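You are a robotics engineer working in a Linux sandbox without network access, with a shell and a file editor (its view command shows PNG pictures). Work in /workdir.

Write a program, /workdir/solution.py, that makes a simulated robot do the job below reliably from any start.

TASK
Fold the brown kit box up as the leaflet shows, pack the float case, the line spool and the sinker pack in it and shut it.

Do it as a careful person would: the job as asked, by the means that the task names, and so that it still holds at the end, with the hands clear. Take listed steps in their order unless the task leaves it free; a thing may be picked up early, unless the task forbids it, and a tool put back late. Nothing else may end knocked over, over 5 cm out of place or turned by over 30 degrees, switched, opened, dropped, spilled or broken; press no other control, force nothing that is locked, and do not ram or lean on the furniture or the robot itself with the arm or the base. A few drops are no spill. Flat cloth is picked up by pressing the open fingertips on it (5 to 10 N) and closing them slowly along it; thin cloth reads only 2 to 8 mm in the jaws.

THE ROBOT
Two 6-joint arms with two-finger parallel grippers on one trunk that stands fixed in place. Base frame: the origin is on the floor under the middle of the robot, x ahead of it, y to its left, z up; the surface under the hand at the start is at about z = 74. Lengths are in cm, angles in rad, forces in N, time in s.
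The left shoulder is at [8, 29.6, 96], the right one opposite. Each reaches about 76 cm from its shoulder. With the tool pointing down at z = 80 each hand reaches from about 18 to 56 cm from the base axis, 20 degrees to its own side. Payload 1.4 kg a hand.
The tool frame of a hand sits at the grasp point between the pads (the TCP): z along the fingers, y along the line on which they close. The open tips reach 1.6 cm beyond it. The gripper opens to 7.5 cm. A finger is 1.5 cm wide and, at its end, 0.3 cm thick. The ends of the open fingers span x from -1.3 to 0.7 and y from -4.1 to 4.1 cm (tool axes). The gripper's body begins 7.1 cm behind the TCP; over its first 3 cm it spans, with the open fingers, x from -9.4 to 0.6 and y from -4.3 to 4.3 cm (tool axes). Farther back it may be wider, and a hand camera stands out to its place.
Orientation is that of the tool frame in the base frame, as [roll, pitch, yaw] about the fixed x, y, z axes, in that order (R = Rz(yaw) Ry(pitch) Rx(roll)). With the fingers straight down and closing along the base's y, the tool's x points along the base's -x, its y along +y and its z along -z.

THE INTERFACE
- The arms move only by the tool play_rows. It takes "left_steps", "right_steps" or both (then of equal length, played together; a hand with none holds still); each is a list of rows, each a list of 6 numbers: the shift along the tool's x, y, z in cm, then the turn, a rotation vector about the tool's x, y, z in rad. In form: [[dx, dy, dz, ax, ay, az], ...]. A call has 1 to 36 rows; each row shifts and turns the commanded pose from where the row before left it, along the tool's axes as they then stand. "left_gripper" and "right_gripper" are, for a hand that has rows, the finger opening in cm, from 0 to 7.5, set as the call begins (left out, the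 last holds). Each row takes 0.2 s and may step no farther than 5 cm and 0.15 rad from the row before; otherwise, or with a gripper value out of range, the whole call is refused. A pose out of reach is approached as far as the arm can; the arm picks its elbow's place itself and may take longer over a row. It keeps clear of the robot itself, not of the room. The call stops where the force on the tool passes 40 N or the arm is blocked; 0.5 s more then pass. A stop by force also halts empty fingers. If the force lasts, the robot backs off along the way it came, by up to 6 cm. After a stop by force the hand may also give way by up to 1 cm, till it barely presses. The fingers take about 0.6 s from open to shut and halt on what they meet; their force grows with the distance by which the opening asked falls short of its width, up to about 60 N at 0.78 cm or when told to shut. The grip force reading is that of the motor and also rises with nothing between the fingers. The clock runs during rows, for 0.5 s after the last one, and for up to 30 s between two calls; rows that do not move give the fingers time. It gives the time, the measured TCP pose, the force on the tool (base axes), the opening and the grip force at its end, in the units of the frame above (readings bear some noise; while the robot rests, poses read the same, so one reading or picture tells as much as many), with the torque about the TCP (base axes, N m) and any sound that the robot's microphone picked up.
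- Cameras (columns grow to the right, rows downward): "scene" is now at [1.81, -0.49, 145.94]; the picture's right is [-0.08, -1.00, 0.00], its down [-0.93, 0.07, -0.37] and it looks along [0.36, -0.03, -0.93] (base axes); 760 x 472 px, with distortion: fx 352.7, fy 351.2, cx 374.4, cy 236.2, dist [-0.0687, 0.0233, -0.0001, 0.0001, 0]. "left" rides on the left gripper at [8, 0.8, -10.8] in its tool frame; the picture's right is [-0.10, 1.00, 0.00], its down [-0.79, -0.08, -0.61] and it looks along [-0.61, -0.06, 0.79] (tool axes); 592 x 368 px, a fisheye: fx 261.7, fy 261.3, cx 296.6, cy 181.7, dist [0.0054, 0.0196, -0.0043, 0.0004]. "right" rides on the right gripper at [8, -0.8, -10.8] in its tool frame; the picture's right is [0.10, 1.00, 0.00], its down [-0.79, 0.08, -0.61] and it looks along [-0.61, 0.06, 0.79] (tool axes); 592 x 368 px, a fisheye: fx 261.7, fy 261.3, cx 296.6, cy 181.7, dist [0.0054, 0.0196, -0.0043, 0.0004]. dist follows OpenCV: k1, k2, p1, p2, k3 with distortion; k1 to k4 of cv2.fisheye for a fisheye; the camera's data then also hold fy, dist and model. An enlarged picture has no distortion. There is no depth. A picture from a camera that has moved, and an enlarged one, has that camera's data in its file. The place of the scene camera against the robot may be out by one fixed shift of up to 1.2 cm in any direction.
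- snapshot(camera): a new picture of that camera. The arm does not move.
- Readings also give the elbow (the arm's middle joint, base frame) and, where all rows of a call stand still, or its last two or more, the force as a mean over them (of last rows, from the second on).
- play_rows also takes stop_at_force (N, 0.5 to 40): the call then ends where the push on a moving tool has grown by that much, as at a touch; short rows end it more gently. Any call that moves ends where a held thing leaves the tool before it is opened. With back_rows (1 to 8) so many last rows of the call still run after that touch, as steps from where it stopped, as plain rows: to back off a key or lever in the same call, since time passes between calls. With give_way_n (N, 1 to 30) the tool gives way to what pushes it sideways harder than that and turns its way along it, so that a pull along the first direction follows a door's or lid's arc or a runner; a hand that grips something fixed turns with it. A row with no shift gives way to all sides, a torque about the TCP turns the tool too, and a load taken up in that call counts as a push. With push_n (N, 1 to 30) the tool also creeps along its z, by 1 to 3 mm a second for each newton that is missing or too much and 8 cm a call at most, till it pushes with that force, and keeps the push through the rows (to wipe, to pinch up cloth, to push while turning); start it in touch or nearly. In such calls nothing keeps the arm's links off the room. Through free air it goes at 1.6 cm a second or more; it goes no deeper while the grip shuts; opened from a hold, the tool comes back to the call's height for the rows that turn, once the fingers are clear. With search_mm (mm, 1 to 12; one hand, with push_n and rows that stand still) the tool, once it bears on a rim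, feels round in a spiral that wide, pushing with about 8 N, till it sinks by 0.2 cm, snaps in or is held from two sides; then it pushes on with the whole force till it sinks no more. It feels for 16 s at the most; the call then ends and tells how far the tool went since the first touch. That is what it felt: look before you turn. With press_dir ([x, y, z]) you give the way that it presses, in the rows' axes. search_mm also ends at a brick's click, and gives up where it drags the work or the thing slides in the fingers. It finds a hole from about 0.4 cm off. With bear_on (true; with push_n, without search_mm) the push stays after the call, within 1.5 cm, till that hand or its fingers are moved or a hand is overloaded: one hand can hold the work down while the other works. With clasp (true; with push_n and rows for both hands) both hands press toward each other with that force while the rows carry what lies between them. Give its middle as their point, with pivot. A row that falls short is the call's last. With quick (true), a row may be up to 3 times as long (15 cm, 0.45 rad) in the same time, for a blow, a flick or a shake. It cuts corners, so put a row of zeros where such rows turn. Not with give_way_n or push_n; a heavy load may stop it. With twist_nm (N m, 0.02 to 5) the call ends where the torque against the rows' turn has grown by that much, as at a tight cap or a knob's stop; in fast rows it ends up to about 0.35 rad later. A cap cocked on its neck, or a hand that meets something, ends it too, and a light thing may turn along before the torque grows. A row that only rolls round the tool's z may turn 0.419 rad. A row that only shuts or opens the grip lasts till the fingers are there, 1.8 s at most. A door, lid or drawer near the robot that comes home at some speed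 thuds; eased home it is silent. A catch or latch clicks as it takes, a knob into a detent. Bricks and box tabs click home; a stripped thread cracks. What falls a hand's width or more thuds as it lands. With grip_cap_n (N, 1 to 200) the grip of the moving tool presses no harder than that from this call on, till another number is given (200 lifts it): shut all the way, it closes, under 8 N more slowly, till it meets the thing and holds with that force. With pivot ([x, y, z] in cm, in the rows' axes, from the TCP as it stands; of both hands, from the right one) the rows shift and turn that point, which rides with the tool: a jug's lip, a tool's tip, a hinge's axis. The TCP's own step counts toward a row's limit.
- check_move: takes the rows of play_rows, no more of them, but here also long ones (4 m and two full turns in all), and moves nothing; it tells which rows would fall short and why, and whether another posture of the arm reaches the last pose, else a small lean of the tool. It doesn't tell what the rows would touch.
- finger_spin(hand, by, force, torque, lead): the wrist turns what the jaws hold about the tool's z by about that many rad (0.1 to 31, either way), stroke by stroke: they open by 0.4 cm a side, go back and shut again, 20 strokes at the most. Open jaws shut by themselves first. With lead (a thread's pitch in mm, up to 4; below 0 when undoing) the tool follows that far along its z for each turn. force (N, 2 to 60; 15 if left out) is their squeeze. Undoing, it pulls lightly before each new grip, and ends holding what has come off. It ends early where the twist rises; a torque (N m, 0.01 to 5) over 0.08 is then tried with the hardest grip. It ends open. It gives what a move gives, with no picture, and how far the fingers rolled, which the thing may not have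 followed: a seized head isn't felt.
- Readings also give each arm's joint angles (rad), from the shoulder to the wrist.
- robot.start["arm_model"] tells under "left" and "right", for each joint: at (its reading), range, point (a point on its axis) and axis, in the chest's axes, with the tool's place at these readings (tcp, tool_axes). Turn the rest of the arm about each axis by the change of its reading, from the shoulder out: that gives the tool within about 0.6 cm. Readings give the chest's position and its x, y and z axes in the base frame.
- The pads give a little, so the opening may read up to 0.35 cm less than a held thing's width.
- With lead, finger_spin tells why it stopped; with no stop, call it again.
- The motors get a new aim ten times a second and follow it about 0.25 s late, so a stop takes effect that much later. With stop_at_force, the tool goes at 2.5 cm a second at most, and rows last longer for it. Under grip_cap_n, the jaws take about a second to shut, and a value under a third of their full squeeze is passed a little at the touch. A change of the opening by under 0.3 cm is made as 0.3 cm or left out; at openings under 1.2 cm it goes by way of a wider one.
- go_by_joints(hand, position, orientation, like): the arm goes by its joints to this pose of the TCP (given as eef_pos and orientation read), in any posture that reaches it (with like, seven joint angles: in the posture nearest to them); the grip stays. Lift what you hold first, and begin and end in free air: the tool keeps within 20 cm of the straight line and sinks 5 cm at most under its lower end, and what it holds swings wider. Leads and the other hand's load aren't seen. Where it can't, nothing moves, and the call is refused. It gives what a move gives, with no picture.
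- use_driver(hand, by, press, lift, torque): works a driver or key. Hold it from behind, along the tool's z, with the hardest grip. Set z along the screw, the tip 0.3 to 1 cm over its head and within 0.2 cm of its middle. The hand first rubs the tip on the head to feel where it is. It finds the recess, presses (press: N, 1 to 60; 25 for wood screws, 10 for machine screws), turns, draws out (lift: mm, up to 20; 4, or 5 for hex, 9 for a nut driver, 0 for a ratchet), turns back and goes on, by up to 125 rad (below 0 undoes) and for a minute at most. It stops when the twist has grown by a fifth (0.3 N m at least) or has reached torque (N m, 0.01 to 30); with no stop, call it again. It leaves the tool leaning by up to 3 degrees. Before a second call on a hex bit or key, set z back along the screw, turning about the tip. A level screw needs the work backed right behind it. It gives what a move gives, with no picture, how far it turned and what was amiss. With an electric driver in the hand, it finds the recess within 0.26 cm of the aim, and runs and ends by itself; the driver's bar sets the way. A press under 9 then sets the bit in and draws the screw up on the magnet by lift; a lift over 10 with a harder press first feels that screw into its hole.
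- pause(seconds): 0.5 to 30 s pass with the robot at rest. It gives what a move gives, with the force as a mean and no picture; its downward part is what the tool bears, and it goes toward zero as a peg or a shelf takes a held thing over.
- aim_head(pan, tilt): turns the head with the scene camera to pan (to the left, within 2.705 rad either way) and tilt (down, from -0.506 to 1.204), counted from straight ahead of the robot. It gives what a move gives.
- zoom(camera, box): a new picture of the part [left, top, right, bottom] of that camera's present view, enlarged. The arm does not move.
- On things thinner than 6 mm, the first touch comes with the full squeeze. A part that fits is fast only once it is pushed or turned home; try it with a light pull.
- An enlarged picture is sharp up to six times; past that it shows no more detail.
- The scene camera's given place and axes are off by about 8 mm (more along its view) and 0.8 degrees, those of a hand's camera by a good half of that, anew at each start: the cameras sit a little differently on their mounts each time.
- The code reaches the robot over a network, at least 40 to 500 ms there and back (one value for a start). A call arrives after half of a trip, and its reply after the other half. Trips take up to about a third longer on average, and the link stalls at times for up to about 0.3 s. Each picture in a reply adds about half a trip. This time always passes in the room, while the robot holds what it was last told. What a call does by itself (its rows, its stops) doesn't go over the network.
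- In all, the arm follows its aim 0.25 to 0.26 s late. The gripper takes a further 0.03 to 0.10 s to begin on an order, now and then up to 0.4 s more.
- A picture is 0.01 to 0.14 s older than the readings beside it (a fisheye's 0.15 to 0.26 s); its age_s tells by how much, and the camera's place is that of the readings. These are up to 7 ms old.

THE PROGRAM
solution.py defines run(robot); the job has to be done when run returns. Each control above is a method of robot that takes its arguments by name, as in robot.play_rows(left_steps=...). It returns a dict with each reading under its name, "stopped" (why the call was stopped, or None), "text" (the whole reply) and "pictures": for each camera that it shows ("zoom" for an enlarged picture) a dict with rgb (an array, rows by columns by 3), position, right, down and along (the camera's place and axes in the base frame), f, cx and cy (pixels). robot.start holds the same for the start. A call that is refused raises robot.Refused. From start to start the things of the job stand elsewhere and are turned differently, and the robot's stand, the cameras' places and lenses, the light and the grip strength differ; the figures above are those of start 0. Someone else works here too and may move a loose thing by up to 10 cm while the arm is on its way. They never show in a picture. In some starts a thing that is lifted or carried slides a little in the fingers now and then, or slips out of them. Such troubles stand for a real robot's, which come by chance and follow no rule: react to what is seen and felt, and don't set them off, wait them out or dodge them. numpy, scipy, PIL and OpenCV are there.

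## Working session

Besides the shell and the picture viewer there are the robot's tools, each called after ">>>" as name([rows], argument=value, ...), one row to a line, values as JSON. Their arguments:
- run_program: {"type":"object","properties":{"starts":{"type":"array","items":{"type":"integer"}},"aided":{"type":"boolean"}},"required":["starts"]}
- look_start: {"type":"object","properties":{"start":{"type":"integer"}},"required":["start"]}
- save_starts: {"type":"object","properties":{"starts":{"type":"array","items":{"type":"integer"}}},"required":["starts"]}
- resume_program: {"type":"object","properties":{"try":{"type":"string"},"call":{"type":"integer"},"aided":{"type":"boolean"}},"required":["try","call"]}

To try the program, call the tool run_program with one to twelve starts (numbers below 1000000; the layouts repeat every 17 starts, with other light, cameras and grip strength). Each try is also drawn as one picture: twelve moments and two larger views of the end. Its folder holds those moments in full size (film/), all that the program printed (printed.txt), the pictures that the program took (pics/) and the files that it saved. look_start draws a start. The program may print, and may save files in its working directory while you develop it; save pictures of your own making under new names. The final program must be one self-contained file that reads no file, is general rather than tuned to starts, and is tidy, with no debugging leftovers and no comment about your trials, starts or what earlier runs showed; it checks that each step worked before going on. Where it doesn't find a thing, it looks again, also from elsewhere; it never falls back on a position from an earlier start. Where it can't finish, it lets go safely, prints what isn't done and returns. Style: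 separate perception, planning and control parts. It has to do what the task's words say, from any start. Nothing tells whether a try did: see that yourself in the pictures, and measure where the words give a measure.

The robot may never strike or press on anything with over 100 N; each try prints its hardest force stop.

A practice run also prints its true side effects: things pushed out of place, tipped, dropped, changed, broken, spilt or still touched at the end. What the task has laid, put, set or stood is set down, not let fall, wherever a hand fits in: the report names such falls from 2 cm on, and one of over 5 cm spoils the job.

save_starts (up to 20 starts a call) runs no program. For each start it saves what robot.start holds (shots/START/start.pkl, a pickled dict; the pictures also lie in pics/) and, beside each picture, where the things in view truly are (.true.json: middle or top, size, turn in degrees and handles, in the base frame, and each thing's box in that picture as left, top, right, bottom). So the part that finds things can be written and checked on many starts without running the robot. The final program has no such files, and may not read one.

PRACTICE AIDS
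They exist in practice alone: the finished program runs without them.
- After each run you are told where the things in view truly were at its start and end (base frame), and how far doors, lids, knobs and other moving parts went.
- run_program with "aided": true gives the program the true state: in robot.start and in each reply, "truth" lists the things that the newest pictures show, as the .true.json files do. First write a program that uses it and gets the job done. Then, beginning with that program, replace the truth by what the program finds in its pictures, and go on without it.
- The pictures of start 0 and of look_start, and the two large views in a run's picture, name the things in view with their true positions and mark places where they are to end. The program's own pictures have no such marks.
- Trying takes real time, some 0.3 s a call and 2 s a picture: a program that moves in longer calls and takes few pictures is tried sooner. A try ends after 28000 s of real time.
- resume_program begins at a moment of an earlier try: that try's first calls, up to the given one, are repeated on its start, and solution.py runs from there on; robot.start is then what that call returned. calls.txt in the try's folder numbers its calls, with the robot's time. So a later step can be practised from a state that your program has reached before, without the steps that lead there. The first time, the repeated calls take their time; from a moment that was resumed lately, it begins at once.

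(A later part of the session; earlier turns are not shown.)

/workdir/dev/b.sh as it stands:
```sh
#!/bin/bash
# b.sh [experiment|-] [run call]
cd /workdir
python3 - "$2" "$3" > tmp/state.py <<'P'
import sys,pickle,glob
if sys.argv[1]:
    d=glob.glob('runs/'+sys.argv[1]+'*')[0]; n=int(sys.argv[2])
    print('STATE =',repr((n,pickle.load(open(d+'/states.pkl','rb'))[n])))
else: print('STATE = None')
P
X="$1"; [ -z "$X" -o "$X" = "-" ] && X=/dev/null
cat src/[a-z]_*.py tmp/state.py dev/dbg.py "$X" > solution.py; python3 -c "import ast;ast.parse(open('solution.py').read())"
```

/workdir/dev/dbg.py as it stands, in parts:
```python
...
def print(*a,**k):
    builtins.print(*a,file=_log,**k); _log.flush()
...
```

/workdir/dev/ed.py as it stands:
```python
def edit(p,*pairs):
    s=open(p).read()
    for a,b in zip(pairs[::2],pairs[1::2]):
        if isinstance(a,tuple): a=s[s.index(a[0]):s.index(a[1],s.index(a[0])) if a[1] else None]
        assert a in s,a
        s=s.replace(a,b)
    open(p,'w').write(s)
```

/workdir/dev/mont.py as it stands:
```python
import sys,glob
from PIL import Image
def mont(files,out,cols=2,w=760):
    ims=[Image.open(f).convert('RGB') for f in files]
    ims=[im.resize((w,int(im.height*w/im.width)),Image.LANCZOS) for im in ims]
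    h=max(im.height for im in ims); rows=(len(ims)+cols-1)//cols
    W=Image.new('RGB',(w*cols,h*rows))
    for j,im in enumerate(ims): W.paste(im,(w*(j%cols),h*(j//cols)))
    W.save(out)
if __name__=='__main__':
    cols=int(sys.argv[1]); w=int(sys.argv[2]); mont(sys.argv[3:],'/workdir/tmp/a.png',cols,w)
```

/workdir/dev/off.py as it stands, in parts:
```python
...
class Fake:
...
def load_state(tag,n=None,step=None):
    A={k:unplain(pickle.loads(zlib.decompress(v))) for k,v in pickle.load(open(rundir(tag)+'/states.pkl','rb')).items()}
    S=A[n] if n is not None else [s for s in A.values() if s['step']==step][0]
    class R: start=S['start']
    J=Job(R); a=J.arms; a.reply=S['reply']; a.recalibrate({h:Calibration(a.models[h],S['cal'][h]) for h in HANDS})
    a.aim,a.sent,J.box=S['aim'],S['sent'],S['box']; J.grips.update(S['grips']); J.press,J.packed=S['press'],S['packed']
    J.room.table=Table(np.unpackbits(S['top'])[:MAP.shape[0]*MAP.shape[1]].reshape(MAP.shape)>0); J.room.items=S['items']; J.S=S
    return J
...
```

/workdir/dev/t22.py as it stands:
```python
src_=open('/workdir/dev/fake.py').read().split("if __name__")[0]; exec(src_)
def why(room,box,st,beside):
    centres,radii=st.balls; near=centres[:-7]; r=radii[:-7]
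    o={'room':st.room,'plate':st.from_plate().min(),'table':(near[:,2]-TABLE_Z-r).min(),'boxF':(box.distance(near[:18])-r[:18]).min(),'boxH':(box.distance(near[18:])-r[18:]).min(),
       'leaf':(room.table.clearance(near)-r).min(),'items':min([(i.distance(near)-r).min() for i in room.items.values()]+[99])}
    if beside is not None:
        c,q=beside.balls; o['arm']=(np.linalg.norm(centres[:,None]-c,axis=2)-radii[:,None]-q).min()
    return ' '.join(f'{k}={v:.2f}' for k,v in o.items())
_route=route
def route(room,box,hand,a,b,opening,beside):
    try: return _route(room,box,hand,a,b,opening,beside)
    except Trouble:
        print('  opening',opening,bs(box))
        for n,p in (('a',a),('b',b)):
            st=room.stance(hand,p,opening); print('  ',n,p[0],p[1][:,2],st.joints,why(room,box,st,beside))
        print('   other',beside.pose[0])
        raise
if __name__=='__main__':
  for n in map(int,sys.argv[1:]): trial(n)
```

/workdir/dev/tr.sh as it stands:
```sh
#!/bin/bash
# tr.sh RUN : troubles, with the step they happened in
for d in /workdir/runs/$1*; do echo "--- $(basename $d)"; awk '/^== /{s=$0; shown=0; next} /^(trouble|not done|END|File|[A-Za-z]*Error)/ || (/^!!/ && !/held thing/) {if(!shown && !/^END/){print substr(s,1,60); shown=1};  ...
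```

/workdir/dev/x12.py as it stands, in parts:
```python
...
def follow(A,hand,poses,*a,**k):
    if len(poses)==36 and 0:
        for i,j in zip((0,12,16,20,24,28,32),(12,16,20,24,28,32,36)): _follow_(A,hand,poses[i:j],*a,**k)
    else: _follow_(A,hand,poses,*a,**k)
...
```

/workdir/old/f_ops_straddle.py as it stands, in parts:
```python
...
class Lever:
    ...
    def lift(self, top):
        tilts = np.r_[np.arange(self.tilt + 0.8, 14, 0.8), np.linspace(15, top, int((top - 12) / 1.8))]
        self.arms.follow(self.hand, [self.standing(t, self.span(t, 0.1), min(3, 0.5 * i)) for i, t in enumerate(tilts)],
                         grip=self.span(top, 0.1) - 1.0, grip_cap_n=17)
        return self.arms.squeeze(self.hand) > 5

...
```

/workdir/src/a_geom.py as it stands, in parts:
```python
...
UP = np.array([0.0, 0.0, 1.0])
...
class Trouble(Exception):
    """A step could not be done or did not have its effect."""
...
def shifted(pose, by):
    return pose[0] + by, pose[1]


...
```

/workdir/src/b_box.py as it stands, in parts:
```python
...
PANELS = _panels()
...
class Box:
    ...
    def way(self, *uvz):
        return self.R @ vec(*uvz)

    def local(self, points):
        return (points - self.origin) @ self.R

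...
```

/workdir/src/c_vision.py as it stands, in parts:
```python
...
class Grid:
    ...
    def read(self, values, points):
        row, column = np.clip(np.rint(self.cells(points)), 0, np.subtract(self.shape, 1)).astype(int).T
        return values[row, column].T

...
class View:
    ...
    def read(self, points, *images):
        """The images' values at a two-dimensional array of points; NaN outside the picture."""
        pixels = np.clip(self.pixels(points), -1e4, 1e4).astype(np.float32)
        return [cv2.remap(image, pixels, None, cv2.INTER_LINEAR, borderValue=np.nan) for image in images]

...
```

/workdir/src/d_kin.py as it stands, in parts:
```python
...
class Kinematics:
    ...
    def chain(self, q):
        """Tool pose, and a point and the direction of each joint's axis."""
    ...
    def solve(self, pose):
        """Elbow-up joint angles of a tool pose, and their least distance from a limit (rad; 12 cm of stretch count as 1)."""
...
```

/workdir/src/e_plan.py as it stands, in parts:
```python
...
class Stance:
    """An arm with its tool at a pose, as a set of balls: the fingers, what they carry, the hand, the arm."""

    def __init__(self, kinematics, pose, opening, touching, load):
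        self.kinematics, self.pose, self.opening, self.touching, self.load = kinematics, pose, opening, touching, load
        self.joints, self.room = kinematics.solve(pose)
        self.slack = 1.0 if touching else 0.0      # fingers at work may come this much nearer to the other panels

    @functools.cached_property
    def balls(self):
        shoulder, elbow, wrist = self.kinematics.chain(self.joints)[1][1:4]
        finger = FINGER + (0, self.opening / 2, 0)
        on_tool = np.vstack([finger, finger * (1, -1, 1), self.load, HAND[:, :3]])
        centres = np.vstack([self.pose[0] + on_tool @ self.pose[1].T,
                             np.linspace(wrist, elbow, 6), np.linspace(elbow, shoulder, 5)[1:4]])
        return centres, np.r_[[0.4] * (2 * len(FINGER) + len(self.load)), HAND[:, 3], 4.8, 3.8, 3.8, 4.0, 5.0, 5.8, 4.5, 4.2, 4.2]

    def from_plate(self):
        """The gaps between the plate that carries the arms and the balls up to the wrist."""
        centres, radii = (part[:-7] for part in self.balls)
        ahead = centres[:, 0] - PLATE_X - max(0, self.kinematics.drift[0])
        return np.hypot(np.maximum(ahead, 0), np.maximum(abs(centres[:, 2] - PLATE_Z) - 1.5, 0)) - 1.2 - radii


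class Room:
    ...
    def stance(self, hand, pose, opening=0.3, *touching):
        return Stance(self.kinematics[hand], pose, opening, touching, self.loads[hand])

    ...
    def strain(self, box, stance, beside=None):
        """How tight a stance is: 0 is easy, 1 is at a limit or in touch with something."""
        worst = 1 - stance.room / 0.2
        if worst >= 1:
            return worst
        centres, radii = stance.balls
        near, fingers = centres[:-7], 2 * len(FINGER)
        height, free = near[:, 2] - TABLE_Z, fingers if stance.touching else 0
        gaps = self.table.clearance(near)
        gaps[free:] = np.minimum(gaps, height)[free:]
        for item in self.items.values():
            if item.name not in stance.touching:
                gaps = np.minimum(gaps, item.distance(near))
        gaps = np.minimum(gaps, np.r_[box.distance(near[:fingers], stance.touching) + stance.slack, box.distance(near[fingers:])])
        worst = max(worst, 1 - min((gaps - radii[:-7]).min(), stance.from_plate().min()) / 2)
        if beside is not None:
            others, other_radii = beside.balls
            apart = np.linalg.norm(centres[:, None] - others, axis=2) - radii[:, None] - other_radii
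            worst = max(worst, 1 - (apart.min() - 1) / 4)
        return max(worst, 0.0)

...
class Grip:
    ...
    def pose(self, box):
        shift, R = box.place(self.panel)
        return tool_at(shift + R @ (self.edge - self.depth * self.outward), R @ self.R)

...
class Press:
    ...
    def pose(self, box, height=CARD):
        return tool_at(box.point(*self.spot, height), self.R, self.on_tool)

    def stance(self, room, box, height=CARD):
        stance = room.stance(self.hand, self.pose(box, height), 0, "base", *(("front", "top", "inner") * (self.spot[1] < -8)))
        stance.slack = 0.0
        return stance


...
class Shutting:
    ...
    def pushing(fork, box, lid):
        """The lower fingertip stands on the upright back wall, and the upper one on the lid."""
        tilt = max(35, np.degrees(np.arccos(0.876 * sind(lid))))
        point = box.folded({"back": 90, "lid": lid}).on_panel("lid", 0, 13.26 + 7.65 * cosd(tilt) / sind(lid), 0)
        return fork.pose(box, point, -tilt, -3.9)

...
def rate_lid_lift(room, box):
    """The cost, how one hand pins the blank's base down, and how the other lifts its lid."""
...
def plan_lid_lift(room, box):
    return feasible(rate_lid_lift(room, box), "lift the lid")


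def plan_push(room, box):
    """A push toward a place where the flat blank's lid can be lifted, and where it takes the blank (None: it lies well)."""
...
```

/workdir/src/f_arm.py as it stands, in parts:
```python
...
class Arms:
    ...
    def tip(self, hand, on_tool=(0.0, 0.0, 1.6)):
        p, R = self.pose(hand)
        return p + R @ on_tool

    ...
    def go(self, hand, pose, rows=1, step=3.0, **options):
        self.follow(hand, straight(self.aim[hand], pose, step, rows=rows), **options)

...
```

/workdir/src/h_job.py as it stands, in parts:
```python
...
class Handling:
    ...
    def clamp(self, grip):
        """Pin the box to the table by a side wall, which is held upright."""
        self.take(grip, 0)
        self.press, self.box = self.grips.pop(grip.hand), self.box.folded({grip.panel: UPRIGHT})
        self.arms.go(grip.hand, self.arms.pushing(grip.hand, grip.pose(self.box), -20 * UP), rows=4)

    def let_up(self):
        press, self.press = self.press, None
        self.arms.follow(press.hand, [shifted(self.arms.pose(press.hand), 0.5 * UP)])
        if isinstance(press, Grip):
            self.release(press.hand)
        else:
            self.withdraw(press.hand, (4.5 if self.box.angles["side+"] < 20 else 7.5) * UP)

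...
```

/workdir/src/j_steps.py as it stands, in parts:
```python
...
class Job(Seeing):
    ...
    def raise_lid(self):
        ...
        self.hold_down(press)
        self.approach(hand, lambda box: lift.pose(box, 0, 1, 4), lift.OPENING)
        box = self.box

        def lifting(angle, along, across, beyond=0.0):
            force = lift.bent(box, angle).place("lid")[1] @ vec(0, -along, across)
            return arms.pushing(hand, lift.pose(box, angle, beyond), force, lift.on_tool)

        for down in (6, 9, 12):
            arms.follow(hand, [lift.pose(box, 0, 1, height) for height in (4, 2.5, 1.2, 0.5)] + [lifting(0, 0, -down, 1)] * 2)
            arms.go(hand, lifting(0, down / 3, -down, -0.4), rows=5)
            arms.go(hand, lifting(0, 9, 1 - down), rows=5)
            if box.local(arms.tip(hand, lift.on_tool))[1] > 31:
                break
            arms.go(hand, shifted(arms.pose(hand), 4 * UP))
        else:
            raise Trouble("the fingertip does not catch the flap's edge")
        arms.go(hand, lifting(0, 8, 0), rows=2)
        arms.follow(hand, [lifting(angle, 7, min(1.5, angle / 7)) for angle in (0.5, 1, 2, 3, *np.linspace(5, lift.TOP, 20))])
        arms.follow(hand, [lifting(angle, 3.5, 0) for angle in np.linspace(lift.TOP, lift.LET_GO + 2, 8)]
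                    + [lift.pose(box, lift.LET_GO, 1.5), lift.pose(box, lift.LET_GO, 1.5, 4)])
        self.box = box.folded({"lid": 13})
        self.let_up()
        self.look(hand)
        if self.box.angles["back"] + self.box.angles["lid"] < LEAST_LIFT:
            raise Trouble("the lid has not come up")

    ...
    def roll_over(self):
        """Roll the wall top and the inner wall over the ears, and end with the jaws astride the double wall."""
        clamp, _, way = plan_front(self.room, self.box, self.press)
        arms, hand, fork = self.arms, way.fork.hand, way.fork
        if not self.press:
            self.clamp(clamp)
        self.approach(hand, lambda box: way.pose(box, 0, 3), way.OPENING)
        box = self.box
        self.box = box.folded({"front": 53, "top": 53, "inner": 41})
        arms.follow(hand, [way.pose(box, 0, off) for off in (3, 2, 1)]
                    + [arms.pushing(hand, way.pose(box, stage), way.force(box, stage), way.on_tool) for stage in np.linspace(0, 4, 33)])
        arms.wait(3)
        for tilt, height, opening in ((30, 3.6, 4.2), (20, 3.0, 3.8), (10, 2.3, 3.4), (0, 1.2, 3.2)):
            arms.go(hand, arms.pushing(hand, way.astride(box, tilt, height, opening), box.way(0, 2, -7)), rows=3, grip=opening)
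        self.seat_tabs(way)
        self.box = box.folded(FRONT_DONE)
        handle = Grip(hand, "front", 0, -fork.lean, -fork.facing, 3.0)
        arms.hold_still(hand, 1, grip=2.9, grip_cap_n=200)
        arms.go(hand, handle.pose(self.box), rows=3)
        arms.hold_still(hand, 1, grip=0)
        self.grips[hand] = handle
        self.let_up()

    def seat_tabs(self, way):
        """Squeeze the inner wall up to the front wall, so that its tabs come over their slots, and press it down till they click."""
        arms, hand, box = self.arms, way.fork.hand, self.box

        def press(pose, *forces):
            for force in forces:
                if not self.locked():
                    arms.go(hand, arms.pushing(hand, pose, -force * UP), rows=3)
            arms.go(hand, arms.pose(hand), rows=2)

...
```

```bash
cd /workdir; export OMP_NUM_THREADS=1; grep -n ":-7" src/*.py dev/off.py dev/t22.py | cut -c1-60; cat > /tmp/e.py <<'E'
exec(open('dev/ed.py').read())
edit('src/e_plan.py','shoulder, elbow, wrist = self.kinematics.chain(self.joints)[1][1:4]','shoulder, elbow, wrist, motor = self.kinematics.chain(self.joints)[1][1:5]',
'np.linspace(elbow, shoulder, 5)[1:4]])','np.linspace(elbow, shoulder, 5)[1:4], motor])',
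'4.5, 4.2, 4.2]','4.5, 4.2, 4.2, 5.4]',
'''    """An arm with its tool at a pose, as a set of balls: the fingers, what they carry, the hand, the arm."""
''','''    """An arm with its tool at a pose, as a set of balls: the fingers, what they carry, the hand, the arm."""

    LOW = slice(-8)        # the balls that come near the table and the things on it
''',
'centres, radii = (part[:-7] for part in self.balls)','centres, radii = (part[self.LOW] for part in self.balls)',
'near, fingers = centres[:-7],','near, fingers = centres[stance.LOW],','(gaps - radii[:-7])','(gaps - radii[stance.LOW])')
edit('src/j_steps.py','''        self.grips[hand] = handle
        self.let_up()
''','''        self.grips[hand] = handle
        outward = box.way(1 if clamp.panel == "side+" else -1, 0, 0)
        arms.go(clamp.hand, arms.pushing(clamp.hand, clamp.pose(self.box), 3 * outward - 10 * UP), rows=3)
        arms.go(clamp.hand, arms.pushing(clamp.hand, clamp.pose(self.box), -10 * UP), rows=2)
        self.let_up()
''')
E
python3 /tmp/e.py; sed -i 's/:-7\]/:-8]/g' dev/off.py dev/t22.py; sed -n '/^def rate_front/,/^def feasible/p' src/e_plan.py; cat src/i_seeing.py
```

```text
src/e_plan.py:55:        centres, radii = (part[:-7] for par
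src/e_plan.py:95:        near, fingers = centres[:-7], 2 * l
src/e_plan.py:103:        worst = max(worst, 1 - min((gaps -
dev/off.py:36:    centres,radii=st.balls; near=centres[:-7];
dev/t22.py:3:    centres,radii=st.balls; near=centres[:-7]; 
def rate_front(room, box, clamp=None):
    """The cost, the grip on a side wall by which one hand pins the box down, and how the other raises and rolls the front."""
    def lifting(grip):
        for posture in (FRONT_UP, FRONT_HELD, FRONT_LET_GO):
            yield box.folded(posture), room.holding(grip, box.folded(posture)), None
        for back in (4, 0):
            yield box.pitched(PITCH), room.reaching(grip, box.pitched(PITCH), 20, back), None

    def clamping(grip, moments):
        upright = box.folded({grip.panel: UPRIGHT})
        stances = [room.holding(grip, upright), room.reaching(grip, upright, 0), room.reaching(grip, upright, 0, 4)]
        for stance in stances:
            stance.slack = 0.3
        return room.worst([*((state, stances[0], beside) for state, beside, _ in moments), *((box, stance) for stance in stances[1:])])

    hand, flat = other(lid_hand(box)), box.angles["front"] < 30
    raised = box.folded(FRONT_LET_GO) if flat else box
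    grips = [(abs(lean) / 50, Grip(hand, "inner", 0, lean, facing)) for lean in (-30, -15, 0, 15, 30) for facing in (1, -1)]
    one, grip = cheapest(grips, lambda grip: room.worst(lifting(grip))) if flat else (0, None)
    best = (IMPOSSIBLE, None, None, None)
    for side, panel in SIDE.items():
        if one < IMPOSSIBLE and (not clamp or clamp.panel == panel):
            two, way = cheapest([(cost, RollOver(fork, side)) for cost, fork in Fork.options(hand, box)],
                                lambda way: room.worst(way.moments(room, raised)))
            if way:
                moments = [next(way.moments(room, raised))] + ([next(lifting(grip))] if flat else [])
                clamps = [(lean / 100 + v / 20, Grip(other(hand), panel, -side * v, -side * lean, facing))
                          for v in (0, 2.5) for lean in (15, 30, 45) for facing in (1, -1)]
                effort, chosen = (0, clamp) if clamp else cheapest(clamps, lambda grip: clamping(grip, moments))
                best = min(best, (one + two + effort, chosen, grip, way), key=lambda rating: rating[0])
    return best


def feasible(rating, what):


# ======================================================================================
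# Control: keeping track of the things
# ======================================================================================

class Seeing(Handling):
    """Looks, and corrects what is believed of the arms, the box and the items."""

    FLAT = [0.01] * len(CREASES)
    DOUBTS = {"back": 6, "lid": 8, "flap": 10, "side": 3, "front": 4, "top": 3, "inner": 3, "wing": 3, "front ear": 1, "back ear": 1}
    MISFIT = 14         # cm2 on which a picture may differ from the box
    LIKENESS = 0.63     # how well a picture has to fit an item; 0.2 less will do for a close look at its known place

    # ---- at the start

    def survey(self):
        for hand in HANDS:
            self.park(hand)
        for pan in (0.0, 0.15, -0.15):
            self.arms.reply = self.arms.robot.aim_head(pan=pan, tilt=1.03)
            if self.find_blank() and self.calibrate():
                self.room.table = Table(find_top(self.eyes.view("scene"), self.box.solids()))
                return self.watch_items()
        raise Trouble("the flat blank is not found")

    def find_blank(self):
        view = self.eyes.view("scene")
        top = MAP.cover([MAP.points[find_top(view)]], view.eye)
        box = Evidence(view, top).place(Box.on_table(*MAP.points[top].mean(0)[:2], 0), range(-180, 180, 6), 40)
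        box, _, count = fit_box([(view, 1.5, 1)], box, [3, 3, 0.01, 0.01, 0.01, 5] + self.FLAT, reach=2.5)
        if count > 120:
            self.box, self.room.table = box.levelled(), Table(find_top(view, box.solids()))
            self.watch_items()
        return count > 120

    def calibrate(self):
        """Look at the flat blank from many sides, to learn the errors of the arms and the cameras."""
        arms, eyes, sightings, free = self.arms, self.eyes, [], [4, 4, 4, 6, 6, 6] + self.FLAT
        arms.recalibrate({hand: Calibration(arms.models[hand]) for hand in HANDS})
        before = fit_box([(eyes.close_view(np.vstack(self.box.solids()), 8), 0.01, 0.01)], self.box, free)[0]
        for hand in HANDS:
            for pose in plan_views(self.room, self.box, hand):
                self.travel(hand, pose, 7.5)
                view = eyes.view(hand)
                guess = Evidence(view, MAP.depth(~MAP.cover(self.box.solids(), view.eye)) < 7).place(self.box, range(-9, 10, 3), 7)
                seen, _, count = fit_box([(view, 0.01, 0.01)], guess, free)
                if count > 60:
                    sightings.append((hand, arms.reading(hand), arms.joints(hand), seen))
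            self.park(hand)
        view = eyes.close_view(np.vstack(self.box.solids()), 8)
        after, _, count = fit_box([(view, 0.01, 0.01)], before, free)
        if count < 120 or np.linalg.norm(after.origin - before.origin) > 0.7:
            return False
        calibration, self.box, misfits = calibrate(arms.models, sightings, self.box)
        arms.recalibrate(calibration)
        eyes.correct_scene(view, fit_box([(view, 1.5, 1)], self.box, [0.001] * 6 + self.FLAT)[1][0])
        return all(sum(sighting[0] == hand and misfit < 5 for sighting, misfit in zip(sightings, misfits)) >= 4 for hand in HANDS)

    # ---- the box

    def look(self, hand=None, **doubts):
        """Fit the box to new pictures, among which that of `hand` counts most; `doubts` are those of creases, in degrees."""
        box, eyes = self.box if self.grips else self.box.levelled(), self.eyes
        locked = ("front", "top", "inner", "side") if box.angles["inner"] > 95 else ()
        doubts = {name: 0.5 if name.rstrip("+-") in locked else doubts.get(name, self.DOUBTS[name.rstrip("+-")]) for name in CREASES}
        doubt = [*((1.5, 1.5, 1, 5, 5, 4) if self.grips else (1.5, 1.5, 0.03, 0.2, 0.2, 4)), *doubts.values()]
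        views = [(eyes.close_view(np.vstack(box.solids()), 13), 0.1, 0.1)]
        views += [(eyes.view(camera), *((0.06, 0.15) if camera == hand else (0.25, 0.6)))
                  for camera in HANDS if not (self.press and self.press.hand == camera)]
        holds = [(grip, self.arms.pose(holder)) for holder, grip in self.grips.items()]
        self.box = follow_box(views, self.room.table.top, box, doubt, holds, self.MISFIT)
        for grip, pose in holds:
            grip.settle(self.box, pose)

    def look_anew(self):
        """Find the box again when little is known of how it stands."""
        self.look(**{name: 10 if "ear" in name else 25 for name in CREASES})

    def check_fold(self, panel, least):
        self.look(**{panel: 15})
        if self.box.angles[panel] < least:
            raise Trouble(f"the {panel} has sprung back")

    # ---- the items

    def inside(self, item):
        return max(abs(self.box.local(item.centre)[:2])) < 8

    def vacant(self, name):
        """A test of where an item's middle can be: on the table, and clear of the other items."""
        items = [*self.room.items.values(), *(in_box(packed, slot[:2], self.box, slot[2]) for packed, slot in self.packed.items())]
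        return lambda points: np.all([self.room.table.margin(points) > 1] + [item.distance(points) > 1.5 for item in items if item.name != name], 0)

    def note_item(self, view, score, item, least=LIKENESS):
        """Refine a likely find in `view(item)`, and keep it if the item is really there."""
        if score > least - 0.15:
            score, item = find_item(view(item), self.vacant(item.name), item.name, item.centre, 1.5, item.yaw + np.arange(-12, 13, 3), 7)
        if score > least:
            self.room.items[item.name] = item
        return score > least

    def watch_items(self):
        """See where the items lie that are not packed and not hidden."""
        view = self.eyes.view("scene")
        for name in Item.SIZES:
            if name not in self.packed:
                item, vacant = self.room.items.get(name), self.vacant(name)
                if not item or not self.note_item(lambda _: view, *find_item(view, vacant, name, item.centre, 2, [item.yaw])):
                    self.note_item(lambda found: self.eyes.close_view(found.centre, 13), *search_item(view, vacant, name, self.room.table))

    def look_at_item(self, name, hand):
        """Look for an item round its known place with a hand's camera; tells whether it was seen."""
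        known, view = self.room.items[name], self.eyes.view(hand)
        score, item = find_item(view, self.vacant(name), name, known.centre, 12, known.yaw + np.arange(0, 360, 15))
        return self.note_item(lambda _: view, score, item, self.LIKENESS - 0.2 * item.matches(known))

    def locate(self, name):
        """Find an item anew: with the scene camera, and failing that with the hands' cameras from several places."""
        self.room.items.pop(name, None)
        self.watch_items()
        for ahead, hand in itertools.product((0, 14, 22), HANDS):
            if name in self.room.items:
                return
            self.travel(hand, shifted(PARKED[hand], vec(ahead, -np.sign(PARKED[hand][0][1]) * ahead, 0)))
            view = self.eyes.view(hand)
            self.note_item(lambda _: view, *search_item(view, self.vacant(name), name, self.room.table))
            self.park(hand)
            self.watch_items()
        if name not in self.room.items:
            raise Trouble(f"the {name} is not found")
```

```bash
cd /workdir; cat > /tmp/e.py <<'E'
exec(open('dev/ed.py').read())
edit('src/j_steps.py','''        outward = box.way(1 if clamp.panel == "side+" else -1, 0, 0)
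        arms.go(clamp.hand, arms.pushing(clamp.hand, clamp.pose(self.box), 3 * outward - 10 * UP), rows=3)
        arms.go(clamp.hand, arms.pushing(clamp.hand, clamp.pose(self.box), -10 * UP), rows=2)
        self.let_up()
''','''        self.unclamp()
''')
edit('src/h_job.py','''    def let_up(self):
''','''    def unclamp(self):
        """Draw the clamped side wall outward to its stop, which leaves room for the wing, and let go of it."""
        arms, hand, pose = self.arms, self.press.hand, self.arms.pose(self.press.hand)
        outward = self.box.way(*PANELS[self.press.panel][2])
        arms.go(hand, arms.pushing(hand, pose, 4 * outward - 8 * UP), rows=4)
        self.let_up()

    def let_up(self):
''')
E
python3 /tmp/e.py; grep "== 10" runs/064_start1/log.txt | cut -c1-50; n=$(grep "== 10" runs/064_start1/log.txt | grep -o '#[0-9]*' | tr -d '#'); dev/b.sh - 064_start1 $n; echo $n
```

```text
== 10 lock the inner wall #255 453s (39.4,0.1,180)
255
```

>>> resume_program(try="064_start1", call=255, aided=true)

```text
start 1: the program ran to its end; ended at 784 s after 195 calls; force stops 0; side effects: none; picture: runs/066_start1/film.png
truly, at the start (base frame, cm): brown kit box middle [51.3, 1.3, 74.1], turned 150.0 degrees; float case middle [47.9, 36.2, 74.9], turned -22.0 degrees; brown kit box inside top [51.3, 1.2, 74.3], turned 150.0 degrees; line spool middle [61.2, 34.4, 74.8], turned -76.0 degrees; sinker pack middle [52.6, -32.9, 74.9], turned -75.0 degrees; brown kit box lid flap middle [36.0, -25.2, 74.1], turned to 0.0 degrees (shut 90.0, open 0.0); yellow core pin middle [51.0, -70.9, 75.5], turned -90.0 degrees; brown kit box left lid wing middle [49.5, -22.2, 74.1], turned to 0.0 degrees (shut 90.0, open 0.0); blue core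 pin middle [51.0, -75.3, 75.5], turned -90.0 degrees; brown kit box lid middle [40.9, -16.8, 74.1], turned to -0.0 degrees (shut 90.0, open 0.0); red core pin middle [51.0, -79.7, 75.4], turned -90.0 degrees; pin board middle [55.7, -75.3, 75.0], turned -90.0 degrees; brown kit box right lid wing middle [31.9, -12.0, 74.1], turned to 0.0 degrees (shut 90.0, open 0.0); brown kit box left back ear middle [55.7, -13.5, 74.1], turned to 0.0 degrees (shut 90.0, open 0.0)
truly, at the end (base frame, cm): brown kit box middle [39.1, 1.2, 74.1], turned 179.0 degrees; brown kit box wall top middle [39.2, 9.1, 79.3], turned to 79.7 degrees (shut 90.0, open 0.0); brown kit box front wall middle [39.2, 9.4, 76.7], turned to 89.5 degrees (shut 90.0, open 0.0); brown kit box inner wall middle [39.2, 8.7, 76.9], turned to 99.4 degrees (shut 90.0, open 0.0); brown kit box right back ear middle [33.2, -6.5, 76.6], turned to 90.7 degrees (shut 90.0, open 0.0); brown kit box lid flap middle [39.2, 8.3, 76.8], turned to 86.0 degrees (shut 90.0, open 0.0); brown kit box back wall middle [39.0, -7.0, 76.7], turned to 87.7 degrees (shut 90.0, open 0.0)
truly, parts that move: brown kit box lid flap turns from 90 (shut) to 0 (open) degrees: 0 at the start, -20.2 to 124.1 on the way, 86 at the end; brown kit box left lid wing turns from 90 (shut) to 0 (open) degrees: 0 at the start, 0 to 154 on the way, 91.3 at the end; brown kit box lid turns from 90 (shut) to 0 (open) degrees: -0 at the start, -0 to 93.8 on the way, 93.8 at the end; brown kit box right lid wing turns from 90 (shut) to 0 (open) degrees: 0 at the start, 0 to 155.2 on the way, 92 at the end; brown kit box left back ear turns from 90 (shut) to 0 (open) degrees: 0 at the start, -11.7 to 156.1 on the way, 90.2 at the end; brown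 kit box right front ear turns from 90 (shut) to 0 (open) degrees: -0 at the start, -7.8 to 143.9 on the way, 89.6 at the end; brown kit box right side turns from 90 (shut) to 0 (open) degrees: 0 at the start, 0 to 139.9 on the way, 91.3 at the end; brown kit box front wall turns from 90 (shut) to 0 (open) degrees: -0 at the start, -1.5 to 90.5 on the way, 89.5 at the end
```

```bash
cd /workdir; dev/tr.sh 066; grep -E "^== 1[1-5]|^END" runs/066_start1/log.txt | cut -c1-170; awk '/== 11/{f=0} f; /== 10/{f=1}' runs/066_start1/log.txt | tail -6 | cut -c1-150; awk '/== 19/{f=1} f' runs/066_start1/log.txt | cut -c1-190
```

```text
--- 066_start1
   END 450 784s cpu 19 F=90 T=80 I=99 B=88 L=94 fl=86 s+=91 w+=92 fe+=90 be+=91 s-=90 w-=91 fe-=90 be-=90 B[39.1 1.2]179
== 11 fold the back wall #282 496s (39.2,0.1,180) F=90 T=80 I=100 B=-1 L=15 fl=20 s+=92 w+=1 fe+=90 be+=92 s-=89 fe-=90 be-=92 B[39.5 -0.1]180
== 12 fold wing+ #299 524s (39.2,-0.0,165) F=90 T=80 I=100 B=33 L=19 fl=-2 s+=91 w+=1 fe+=90 be+=92 s-=89 fe-=90 be-=92 B[39.1 -0.2]165/1
== 13 fold wing- #316 562s (41.6,0.2,164) F=90 T=80 I=100 B=34 L=17 fl=-4 s+=91 w+=92 fe+=90 be+=92 s-=89 fe-=90 be-=92 B[41.6 -0.1]164/1
== 14 fold the flap #332 596s (39.2,0.6,150) F=90 T=80 I=101 B=31 L=19 fl=-4 s+=91 w+=92 fe+=90 be+=92 s-=89 w-=91 fe-=90 be-=92 B[39.2 0.4]150/1
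== 15 put the box ready for packing #352 630s (39.0,1.2,180) F=90 T=80 I=101 B=31 L=19 fl=73 s+=91 w+=92 fe+=90 be+=92 s-=89 w-=91 fe-=90 be-=92 B[39.0 1.0]180
END 450 784s cpu 19 F=90 T=80 I=99 B=88 L=94 fl=86 s+=91 w+=92 fe+=90 be+=91 s-=90 w-=91 fe-=90 be-=90 B[39.1 1.2]179
  #277 490s l3[0.5 -8.1 2.3] F[-3 1 -0] w2.9/0 
  #278 491s l1[0.4 -8.1 2.3] F[-1 -0 0] w0.9/56 I=100
  #279 492s r4[9.4 2.2 2.9] F[2 1 -9] w0.2/56 
  #280 493s r2[8.9 2.1 3.2] F[0 -1 0] w0.2/56 
  #281 494s r1[9.3 2.3 3.2] F[-0 -1 0] w4.0/0 
  #282 496s r3[9.7 5.9 6.1] F[1 1 1] w4.0/0 
== 19 shut the lid #407 715s (38.9,1.3,180) F=90 T=80 I=100 B=30 L=18 fl=73 s+=91 w+=92 fe+=90 be+=92 s-=89 w-=91 fe-=90 be-=92 B[39.0 1.1]180
  #408 723s r30[-0.3 17.9 4.4] F[1 -1 0] w0.0/43 
 look #411 mis0 err [0.1 -0.2 -0.0][0 0 -0]  | prior [0.0 -0.3 0.0][0 0 0] 
  #412 727s l12[0.3 -11.2 3.8] F[0 0 0] w0.0/43 
 look #415 mis0 err [0.1 -0.3 -0.0][0 0 -0]  | prior [0.1 -0.2 0.0][0 0 -0] 
  #416 729s l4[0.2 -8.8 3.8] F[-0 1 -1] w0.0/43 
  #417 730s r3[0.0 14.1 4.4] F[1 -0 0] w0.0/43 B=33
  #418 734s l14[0.2 -8.3 4.3] F[-0 7 -1] w0.0/43 r14[-0.1 8.0 5.1] F[0 -9 -1] w0.0/42 B=91 B[39.0 0.9]179
  #419 735s r1[0.0 7.4 5.9] F[0 -6 0] w2.5/1 L=30 be+=95 be-=95 B[39.1 1.1]179
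  #420 736s r1[0.1 6.9 6.7] F[1 -6 1] w5.0/1  B[39.1 1.1]180
  #421 737s r1[-0.0 6.4 7.8] F[2 -5 1] w7.5/0 L=28 B[39.1 1.0]179
  #422 741s r18[0.0 4.9 6.1] F[-1 -6 -3] w7.5/0 L=63
  #423 742s l4[0.1 -8.9 4.0] F[2 0 1] w0.0/43 r4[0.1 5.1 6.0] F[0 -1 -2] w7.5/0 
 look #426 mis0 err [0.2 -0.3 -0.0][-0 -0 0]  | prior [0.3 -0.3 0.0][0 0 0] 
  #427 745s l4[0.2 -8.6 10.1] F[0 -0 -1] w0.0/43 
  #428 747s l8[0.2 -6.2 9.1] F[-1 3 -0] w0.0/43 r8[0.0 5.0 6.0] F[0 -4 -2] w7.5/0 fl=109 be+=94 be-=94 B[39.1 1.2]179
  #429 749s l8[-0.0 -6.4 6.3] F[0 2 0] w0.0/43 r8[0.0 4.9 5.1] F[-0 -3 -4] w7.5/0 L=72 fl=114
  #430 750s r3[0.0 4.9 5.0] F[-1 -5 -8] w7.5/0 
  #431 752s l4[0.1 -9.0 6.8] F[-0 -1 0] w0.0/43 r4[0.0 5.2 3.9] F[0 -1 -2] w7.5/0 B=88 L=86 fl=92 be+=92 be-=92
  #432 753s l4[-0.0 -5.8 9.6] F[-2 -0 0] w0.0/43 L=88 fl=91
 look #435 mis0 err [0.3 -0.2 0.0][0 -0 -0]  | prior [0.2 -0.1 0.0][0 0 0] 
  #436 756s l5[-0.1 -5.8 5.7] F[-0 -0 -1] w0.0/43 L=90 fl=89 be+=91 be-=90
  #437 757s l4[0.1 -6.4 4.4] F[-0 -0 -3] w0.0/43 B=90 L=92 s-=90 be-=94
  #438 759s r5[0.3 8.5 8.9] F[2 0 1] w7.5/0 
  #440 769s l4[-0.0 -5.6 11.6] F[-1 -0 1] w0.0/43 B=88 L=94 fl=86 be-=90
 look #444 mis0 err [0.1 -0.2 0.0][0 0 -0] fl+4 | prior [0.2 -0.1 0.0][0 0 0] L-4 fl+4
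  #445 774s l1[-0.1 -5.6 11.6] F[-0 -1 1] w0.0/43 
  #446 775s l4[0.1 -7.9 15.5] F[2 -0 -0] w0.0/43 
  #447 776s r1[0.3 8.5 9.0] F[0 1 -0] w7.5/0 
  #448 778s r3[0.3 11.1 12.6] F[-0 0 1] w7.5/0 
  #449 781s l12[15.5 -40.4 24.7] F[0 -0 -0] w0.0/43 
  #450 784s r12[14.6 43.3 24.6] F[-0 0 -0] w7.5/0 
END 450 784s cpu 19 F=90 T=80 I=99 B=88 L=94 fl=86 s+=91 w+=92 fe+=90 be+=91 s-=90 w-=91 fe-=90 be-=90 B[39.1 1.2]179
```

```bash
cd /workdir; cat > /tmp/e.py <<'E'
exec(open('dev/ed.py').read())
edit('src/j_steps.py','        self.unclamp()\n','        self.let_up()\n')
s=open('src/h_job.py').read(); a=s.index('    def unclamp'); b=s.index('    def let_up'); open('src/h_job.py','w').write(s[:a]+s[b:])
E
python3 /tmp/e.py; python3 dev/mont.py 1 760 runs/066_start1/film/11*.png; awk '/== 2 /{f=1} /== 3 /{f=0} f' runs/064_start1/log.txt | cut -c1-150 | head -52;  sed -n '/^def rate_lid_lift/,/^def plan_side_wall/p' src/e_plan.py
```

```text
== 2 fold side wall +1 #42 75s (51.3,1.5,150)  B[51.3 1.3]150
  #43 82s l18[-0.3 -0.5 3.1] F[2 -0 -0] w0.0/40 
 look #46 mis0 err [0.1 -0.1 0.0][-0 -0 -0]  | prior [0.1 -0.2 0.0][0 0 -0] 
  #47 84s l5[-0.4 -0.7 0.7] F[2 0 1] w0.0/40 
  #48 86s l5[0.9 -0.5 -0.6] F[1 -0 -22] w0.0/40 
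  #49 89s r13[-0.4 32.3 4.4] F[0 -1 -0] w3.0/0 
 look #51 mis0 err [0.2 -0.1 0.0][0 -0 -0]  | prior [0.1 -0.1 0.0][0 0 -0] 
  #52 91s r6[0.2 32.7 0.3] F[-1 -2 -10] w3.0/0 
  #53 93s r5[0.2 32.5 0.2] F[-3 -8 -14] w2.9/0 
  #54 95s r5[-0.0 31.1 0.5] F[0 -7 -0] w3.0/4  B[51.4 1.4]150
  #55 96s r2[0.0 31.1 0.6] F[0 -8 0] w3.0/4 
  #56 101s r24[-1.0 20.3 13.0] F[1 2 -0] w3.0/0 
  #57 104s r10[-0.5 31.3 12.6] F[0 -1 -0] w3.0/0 
  #58 105s l3[0.2 -0.5 0.3] F[-0 -0 -0] w0.0/40 
  #59 106s l3[0.9 -0.4 4.4] F[0 -1 1] w0.0/40 
 look #62 mis0 err [0.0 0.0 0.0][0 0 -0]  | prior [0.2 0.0 0.0][0 0 -0] L+13
trouble: the lid has not come up
  #63 108s l1[0.9 -0.4 4.3] F[0 -0 1] w0.0/40 
  #64 109s l3[2.1 0.4 8.4] F[-3 1 0] w0.0/41 
  #65 110s r1[-0.6 31.3 12.7] F[-0 0 -1] w4.5/0 
  #66 112s r3[1.2 30.6 16.8] F[0 1 1] w4.5/0 
  #67 116s l18[43.9 -21.6 24.6] F[0 -0 0] w0.0/40 
  #68 119s r13[1.7 51.2 24.5] F[-0 0 -0] w4.5/0 
 look #71 mis2 err [0.0 -0.1 0.0][0 -0 -0] w++4 | prior [0.0 0.0 0.0][0 0 -0] 
  item #72 float  0.72 True [47.9 36.6] 339 true [47.9 36.2 74.9] -22.0
  item #72 line s 0.85 True [61.2 34.7] 0 true [61.2 34.4 74.8] -76.0
  item #72 sinker 0.82 True [52.6 -32.8] 105 true [52.6 -32.9 74.9] -75.0
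  #73 125s l18[-0.6 -0.7 3.4] F[1 -0 0] w0.0/40 
 look #76 mis0 err [0.1 -0.1 -0.0][-0 -0 -0]  | prior [0.0 -0.1 0.0][0 0 -0] w++4
  #77 127s l5[0.0 -0.6 0.4] F[2 -0 0] w0.0/40 
  #78 129s l5[1.0 -0.6 -0.6] F[1 -0 -22] w0.0/40 
  #79 132s r13[0.0 32.4 4.3] F[1 -1 -1] w3.0/0 
 look #81 mis0 err [0.2 -0.0 -0.0][0 0 -0]  | prior [0.1 -0.1 0.0][0 0 -0] 
  #82 134s r6[0.3 32.8 0.3] F[-2 -1 -12] w3.0/0 
  #83 136s r5[0.4 32.5 0.3] F[-3 -4 -7] w3.0/0 
  #84 138s r5[0.1 31.1 0.5] F[-1 -8 -4] w3.0/4 
  #85 139s r2[-0.0 31.1 0.6] F[1 -7 -1] w3.0/3 
  #86 144s r24[-0.9 20.4 13.0] F[-0 -2 0] w3.0/0 
  #87 147s r10[-0.4 31.3 12.7] F[-0 -1 1] w3.0/0 
  #88 148s l3[0.5 -0.5 0.3] F[-3 0 -0] w0.0/40 
  #89 149s l3[1.3 -0.3 4.1] F[-3 -1 -0] w0.0/40 
 look #92 mis0 err [0.0 -0.0 0.0][-0 0 -0]  | prior [0.2 -0.0 0.0][0 0 -0] L+13
trouble: the lid has not come up
  #93 151s l1[1.2 -0.3 4.1] F[-1 1 0] w0.0/40 
  #94 152s l4[2.4 0.4 8.4] F[1 0 0] w0.0/40 
  #95 154s r1[-0.5 31.3 12.7] F[-1 -0 -1] w4.5/0 
  #96 155s r3[1.2 30.9 16.7] F[1 1 0] w4.5/0 
  #97 159s l18[44.0 -21.3 24.4] F[0 -0 -1] w0.0/40 
  #98 162s r13[1.9 51.2 24.4] F[0 -0 -1] w4.5/0 
 look #101 mis2 err [0.0 -0.2 0.0][0 -0 0] w++4 | prior [0.0 -0.0 0.0][0 0 0] 
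  item #102 float  0.71 True [47.9 36.5] 339 true [47.9 36.2 74.9] -22.0
  item #102 line s 0.85 True [61.3 34.8] 0 true [61.2 34.4 74.8] -76.0
def rate_lid_lift(room, box):
    """The cost, how one hand pins the blank's base down, and how the other lifts its lid."""
    hand = lid_hand(box)
    crowding = max(room.crowding(LidLift.bent(box, angle)) for angle in (20, 32, LidLift.TOP))
    cost, fork = cheapest(Fork.options(hand, box), lambda fork: room.worst(LidLift(fork).moments(room, box)))
    cost += cheapest(handle_options(hand), lambda option: rate_taking(room, box.folded({"lid": 17}), *option))[0]
    if cost >= IMPOSSIBLE or crowding > 0.85:
        return IMPOSSIBLE, None, None
    effort, press = rate_press(room, box, other(hand), [(0, 0)], [next(LidLift(fork).moments(room, box))])
    return cost + effort, press, LidLift(fork)


def plan_lid_lift(room, box):
    return feasible(rate_lid_lift(room, box), "lift the lid")


def plan_push(room, box):
    """A push toward a place where the flat blank's lid can be lifted, and where it takes the blank (None: it lies well)."""
    def distance(place):
        return np.hypot(*(np.linalg.norm(place.point(0, v, 0) - goal.point(0, v, 0)) for v in (0, 30)))

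    def rate(option):
        edge, place = option
        if room.crowding(place) > max(0.8, room.crowding(box)) or room.table.margin(Push(edge, Fork("left", 0, 1), 0).pose(box, 1.5)[0]) < 1:
            return IMPOSSIBLE
        cost, found[option] = cheapest(Push.options(edge), lambda push: room.worst(push.moments(room, box, place)))
        return cost if cost >= IMPOSSIBLE else cost / 4

    found = {}
    goals = [(0, box)] + [(1.5 + cost, place) for cost, place in places(room, box, middle(room, box), (-6, -3, 0, 3, 6, 9))]
    goal = cheapest(goals, lambda place: rate_lid_lift(room, place)[0], "lift the lid")[1]
    options = [(edge, Push.effect(box, edge, length)) for edge in Push.EDGES for length in (2, 4, 6, 9, 12)]
    best = cheapest([(distance(option[1]) / 8, option) for option in options if distance(option[1]) < distance(box) - 0.5], rate)[1]
    return best and (found[best], best[1])


def plan_side_wall(room, box, handle, side):
```

View /workdir/tmp/a.png

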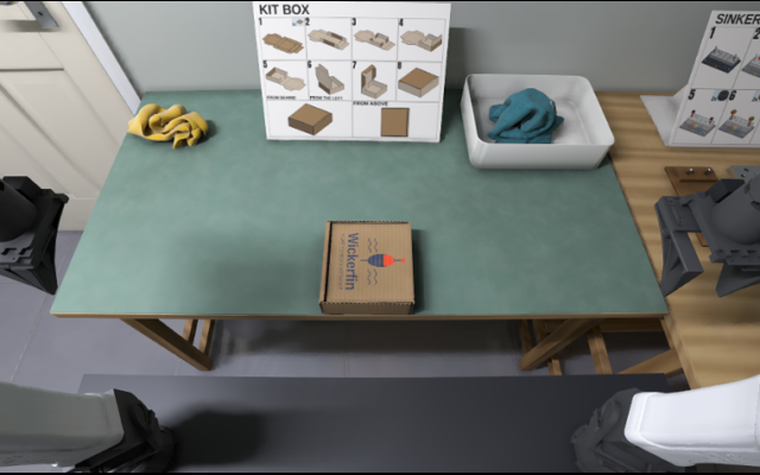

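```bash
cd /workdir; for f in runs/06[0-4]_*/log.txt runs/05[5-9]_*/log.txt; do grep -B4 -E "  #[0-9]+ [0-9]+s [rl]24\[" $f | grep -E "w(2\.[89]|3\.[01])/" | awk -v f=$f '{sub(/^ +#[0-9]+ [0-9]+s /,""); sub(/ B\[.*/,""); printf "%s | ", $0; if($0 ~ /^[rl]24/){split(f,a,"/"); print a[2]}}' | sed 's/w[23]\.[0-9]//g' | cut -c1-230; done; export OMP_NUM_THREADS=1; cat > dev/t48.py <<'E'
exec(open('/workdir/dev/off.py').read())
J=load_state('064_start1',step=2); print(plan_push(J.room,J.box)); p,l=plan_lid_lift(J.room,J.box); print(p,l.fork, rate_lid_lift(J.room,J.box)[0])
h=l.fork.hand; K=J.arms.kinematics[h]; pose=l.pose(J.box,0); print(K.solve(pose))
for F in ((0,-8,0),(0,0,-6),(0,0,1.5)):
    a=K.pushing(pose,J.box.way(*F),pose[0]+pose[1]@l.on_tool); print(F,J.box.R.T@(a[0]+a[1]@l.on_tool-pose[0]-pose[1]@l.on_tool))
E
python3 dev/t48.py
```

```text
r6[-0.3 32.6 0.2] F[-1 -0 -9] /0  | r5[-0.3 32.2 0.2] F[0 -6 -6] /2  | r5[-0.2 31.0 0.3] F[-1 -7 -3] /5  | r2[-0.2 31.1 0.3] F[-2 -7 -1] /3  | r24[-0.1 24.3 14.3] F[1 -4 -4] /4 L=49 fl=4 | 064_start0
r6[0.2 32.7 0.3] F[-1 -2 -10] /0  | r5[0.2 32.5 0.2] F[-3 -8 -14] /0  | r5[-0.0 31.1 0.5] F[0 -7 -0] /4  | r2[0.0 31.1 0.6] F[0 -8 0] /4  | r24[-1.0 20.3 13.0] F[1 2 -0] /0  | 064_start1
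r6[0.3 32.8 0.3] F[-2 -1 -12] /0  | r5[0.4 32.5 0.3] F[-3 -4 -7] /0  | r5[0.1 31.1 0.5] F[-1 -8 -4] /4  | r2[-0.0 31.1 0.6] F[1 -7 -1] /3  | r24[-0.9 20.4 13.0] F[-0 -2 0] /0  | 064_start1
r6[0.0 32.8 0.3] F[-2 -1 -13] /0  | r5[0.2 31.9 0.3] F[-0 -4 -8] /2  | r5[-0.0 31.1 0.5] F[-1 -8 -2] /4  | r2[-0.1 31.1 0.5] F[-0 -7 -0] /4  | r24[0.0 24.2 14.4] F[-1 -5 -4] /3 L=49 fl=4 | 064_start1
r6[0.4 32.5 0.1] F[-0 0 -8] /0  | r5[0.4 31.7 0.1] F[2 -4 -6] /2  | r5[0.4 31.1 0.2] F[-1 -8 -2] /5  | r2[0.3 31.1 0.3] F[-0 -6 -0] /3  | r24[0.2 24.2 14.2] F[2 -4 -4] /4 L=49 fl=4 | 064_start14
r6[-0.0 32.6 0.3] F[-0 -1 -9] /0  | r6[-1.8 25.9 2.2] F[1 1 0] /0  | r2[-2.3 26.0 2.6] F[-0 -0 1] /0  | r24[-0.8 20.3 13.0] F[-2 -3 1] /0  | 058_start1
r6[-0.1 32.6 0.3] F[-1 -1 -9] /0  | r6[-1.7 25.9 2.3] F[2 2 0] /0  | r2[-2.1 26.0 2.5] F[-0 -0 0] /0  | r24[-0.8 20.3 13.0] F[-1 -1 0] /0  | 058_start1
r6[-0.1 32.6 0.3] F[-1 -1 -8] /0  | r6[-0.2 31.1 0.5] F[-1 -9 -5] /5  | r2[-0.3 31.1 0.5] F[-0 -7 -0] /3  | r24[-0.2 24.3 14.3] F[0 -7 -5] /3 L=49 fl=4 | 058_start1
r6[-0.3 32.5 -0.1] F[-1 -1 -7] /0  | r6[-0.2 30.9 0.0] F[1 -8 -3] /4  | r2[-0.3 31.0 0.2] F[1 -7 1] /3  | r24[-0.4 24.2 14.0] F[1 -4 -4] /3 L=49 fl=4 | 058_start12
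r6[-0.1 32.4 0.3] F[-1 1 -4] /0  | r6[-0.1 30.9 0.4] F[-0 -9 -4] /4  | r2[-0.2 31.0 0.4] F[-1 -6 0] /3  | r24[-0.1 24.2 14.1] F[-2 -5 -3] /3 L=49 fl=4 | 058_start2
r6[0.0 32.7 0.0] F[-1 1 -7] /0  | r5[0.0 31.7 -0.0] F[-1 -4 -6] /2  | r5[-0.1 31.0 0.1] F[-1 -7 -3] /4  | r2[-0.1 31.1 0.2] F[0 -7 -0] /3  | r24[-0.3 24.2 14.1] F[-1 -5 -3] /3 L=49 fl=4 | 059_start14
None
left press [ 0.34 -0.   -0.94] at (0, 0) right fork lean 20 facing 1.0 0.5537543443414412
(array([ 0.13,  0.32,  2.49, -0.02,  1.68,  0.66]), np.float64(0.5707792997970955))
(0, -8, 0) [-1.9  -5.36  1.9 ]
(0, 0, -6) [ 1.4   1.04 -0.82]
(0, 0, 1.5) [-0.35 -0.26  0.22]
```

```bash
cd /workdir; cat > /tmp/e.py <<'E'
exec(open('dev/ed.py').read())
edit('src/j_steps.py',('        for down in (6, 9, 12):','''        arms.follow(hand, [lifting(angle, 3.5, 0) for angle'''),
'''        def on_edge():
            return np.linalg.norm(box.local(arms.tip(hand, lift.on_tool))[1:] - (13.26, 0)) > 17.75

        for down in (7, 9, 11, 13):
            arms.follow(hand, [lift.pose(box, 0, 1, height) for height in (4, 2.5, 1.2, 0.5)] + [lifting(0, 0, -down, 1)] * 2)
            arms.go(hand, lifting(0, down / 3, -down, -0.4), rows=5)
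            arms.go(hand, lifting(0, 9, 1 - down), rows=5)
            if on_edge():
                arms.go(hand, lifting(0, 8, 0), rows=2)
                arms.follow(hand, [lifting(angle, 7, angle / 7) for angle in (0.5, 1, 2, 3, 5, 7, 9)])
                if on_edge():
                    break
            arms.go(hand, shifted(arms.pose(hand), 4 * UP))
        else:
            raise Trouble("the fingertip does not catch the flap's edge")
        arms.follow(hand, [lifting(angle, 7, 1.5) for angle in np.linspace(11, lift.TOP, 17)])
        arms.follow(hand, [lifting(angle, 3.5, 0) for angle''')
E
cat dev/ed.py; python3 /tmp/e.py; sed -n '/def raise_lid/,/def hold_flap/p' src/j_steps.py | tail -22
```

```text
def edit(p,*pairs):
    s=open(p).read()
    for a,b in zip(pairs[::2],pairs[1::2]):
        if isinstance(a,tuple): a=s[s.index(a[0]):s.index(a[1],s.index(a[0])) if a[1] else None]
        assert a in s,a
        s=s.replace(a,b)
    open(p,'w').write(s)
        for down in (7, 9, 11, 13):
            arms.follow(hand, [lift.pose(box, 0, 1, height) for height in (4, 2.5, 1.2, 0.5)] + [lifting(0, 0, -down, 1)] * 2)
            arms.go(hand, lifting(0, down / 3, -down, -0.4), rows=5)
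            arms.go(hand, lifting(0, 9, 1 - down), rows=5)
            if on_edge():
                arms.go(hand, lifting(0, 8, 0), rows=2)
                arms.follow(hand, [lifting(angle, 7, angle / 7) for angle in (0.5, 1, 2, 3, 5, 7, 9)])
                if on_edge():
                    break
            arms.go(hand, shifted(arms.pose(hand), 4 * UP))
        else:
            raise Trouble("the fingertip does not catch the flap's edge")
        arms.follow(hand, [lifting(angle, 7, 1.5) for angle in np.linspace(11, lift.TOP, 17)])
        arms.follow(hand, [lifting(angle, 3.5, 0) for angle        arms.follow(hand, [lifting(angle, 3.5, 0) for angle in np.linspace(lift.TOP, lift.LET_GO + 2, 8)]
                    + [lift.pose(box, lift.LET_GO, 1.5), lift.pose(box, lift.LET_GO, 1.5, 4)])
        self.box = box.folded({"lid": 13})
        self.let_up()
        self.look(hand)
        if self.box.angles["back"] + self.box.angles["lid"] < LEAST_LIFT:
            raise Trouble("the lid has not come up")

    def hold_flap(self):
```

```bash
cd /workdir; python3 - <<'E'
exec(open('dev/ed.py').read())
edit('src/j_steps.py','        arms.follow(hand, [lifting(angle, 3.5, 0) for angle        arms.follow','        arms.follow')
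E
dev/b.sh
```

```text
(no output)
```

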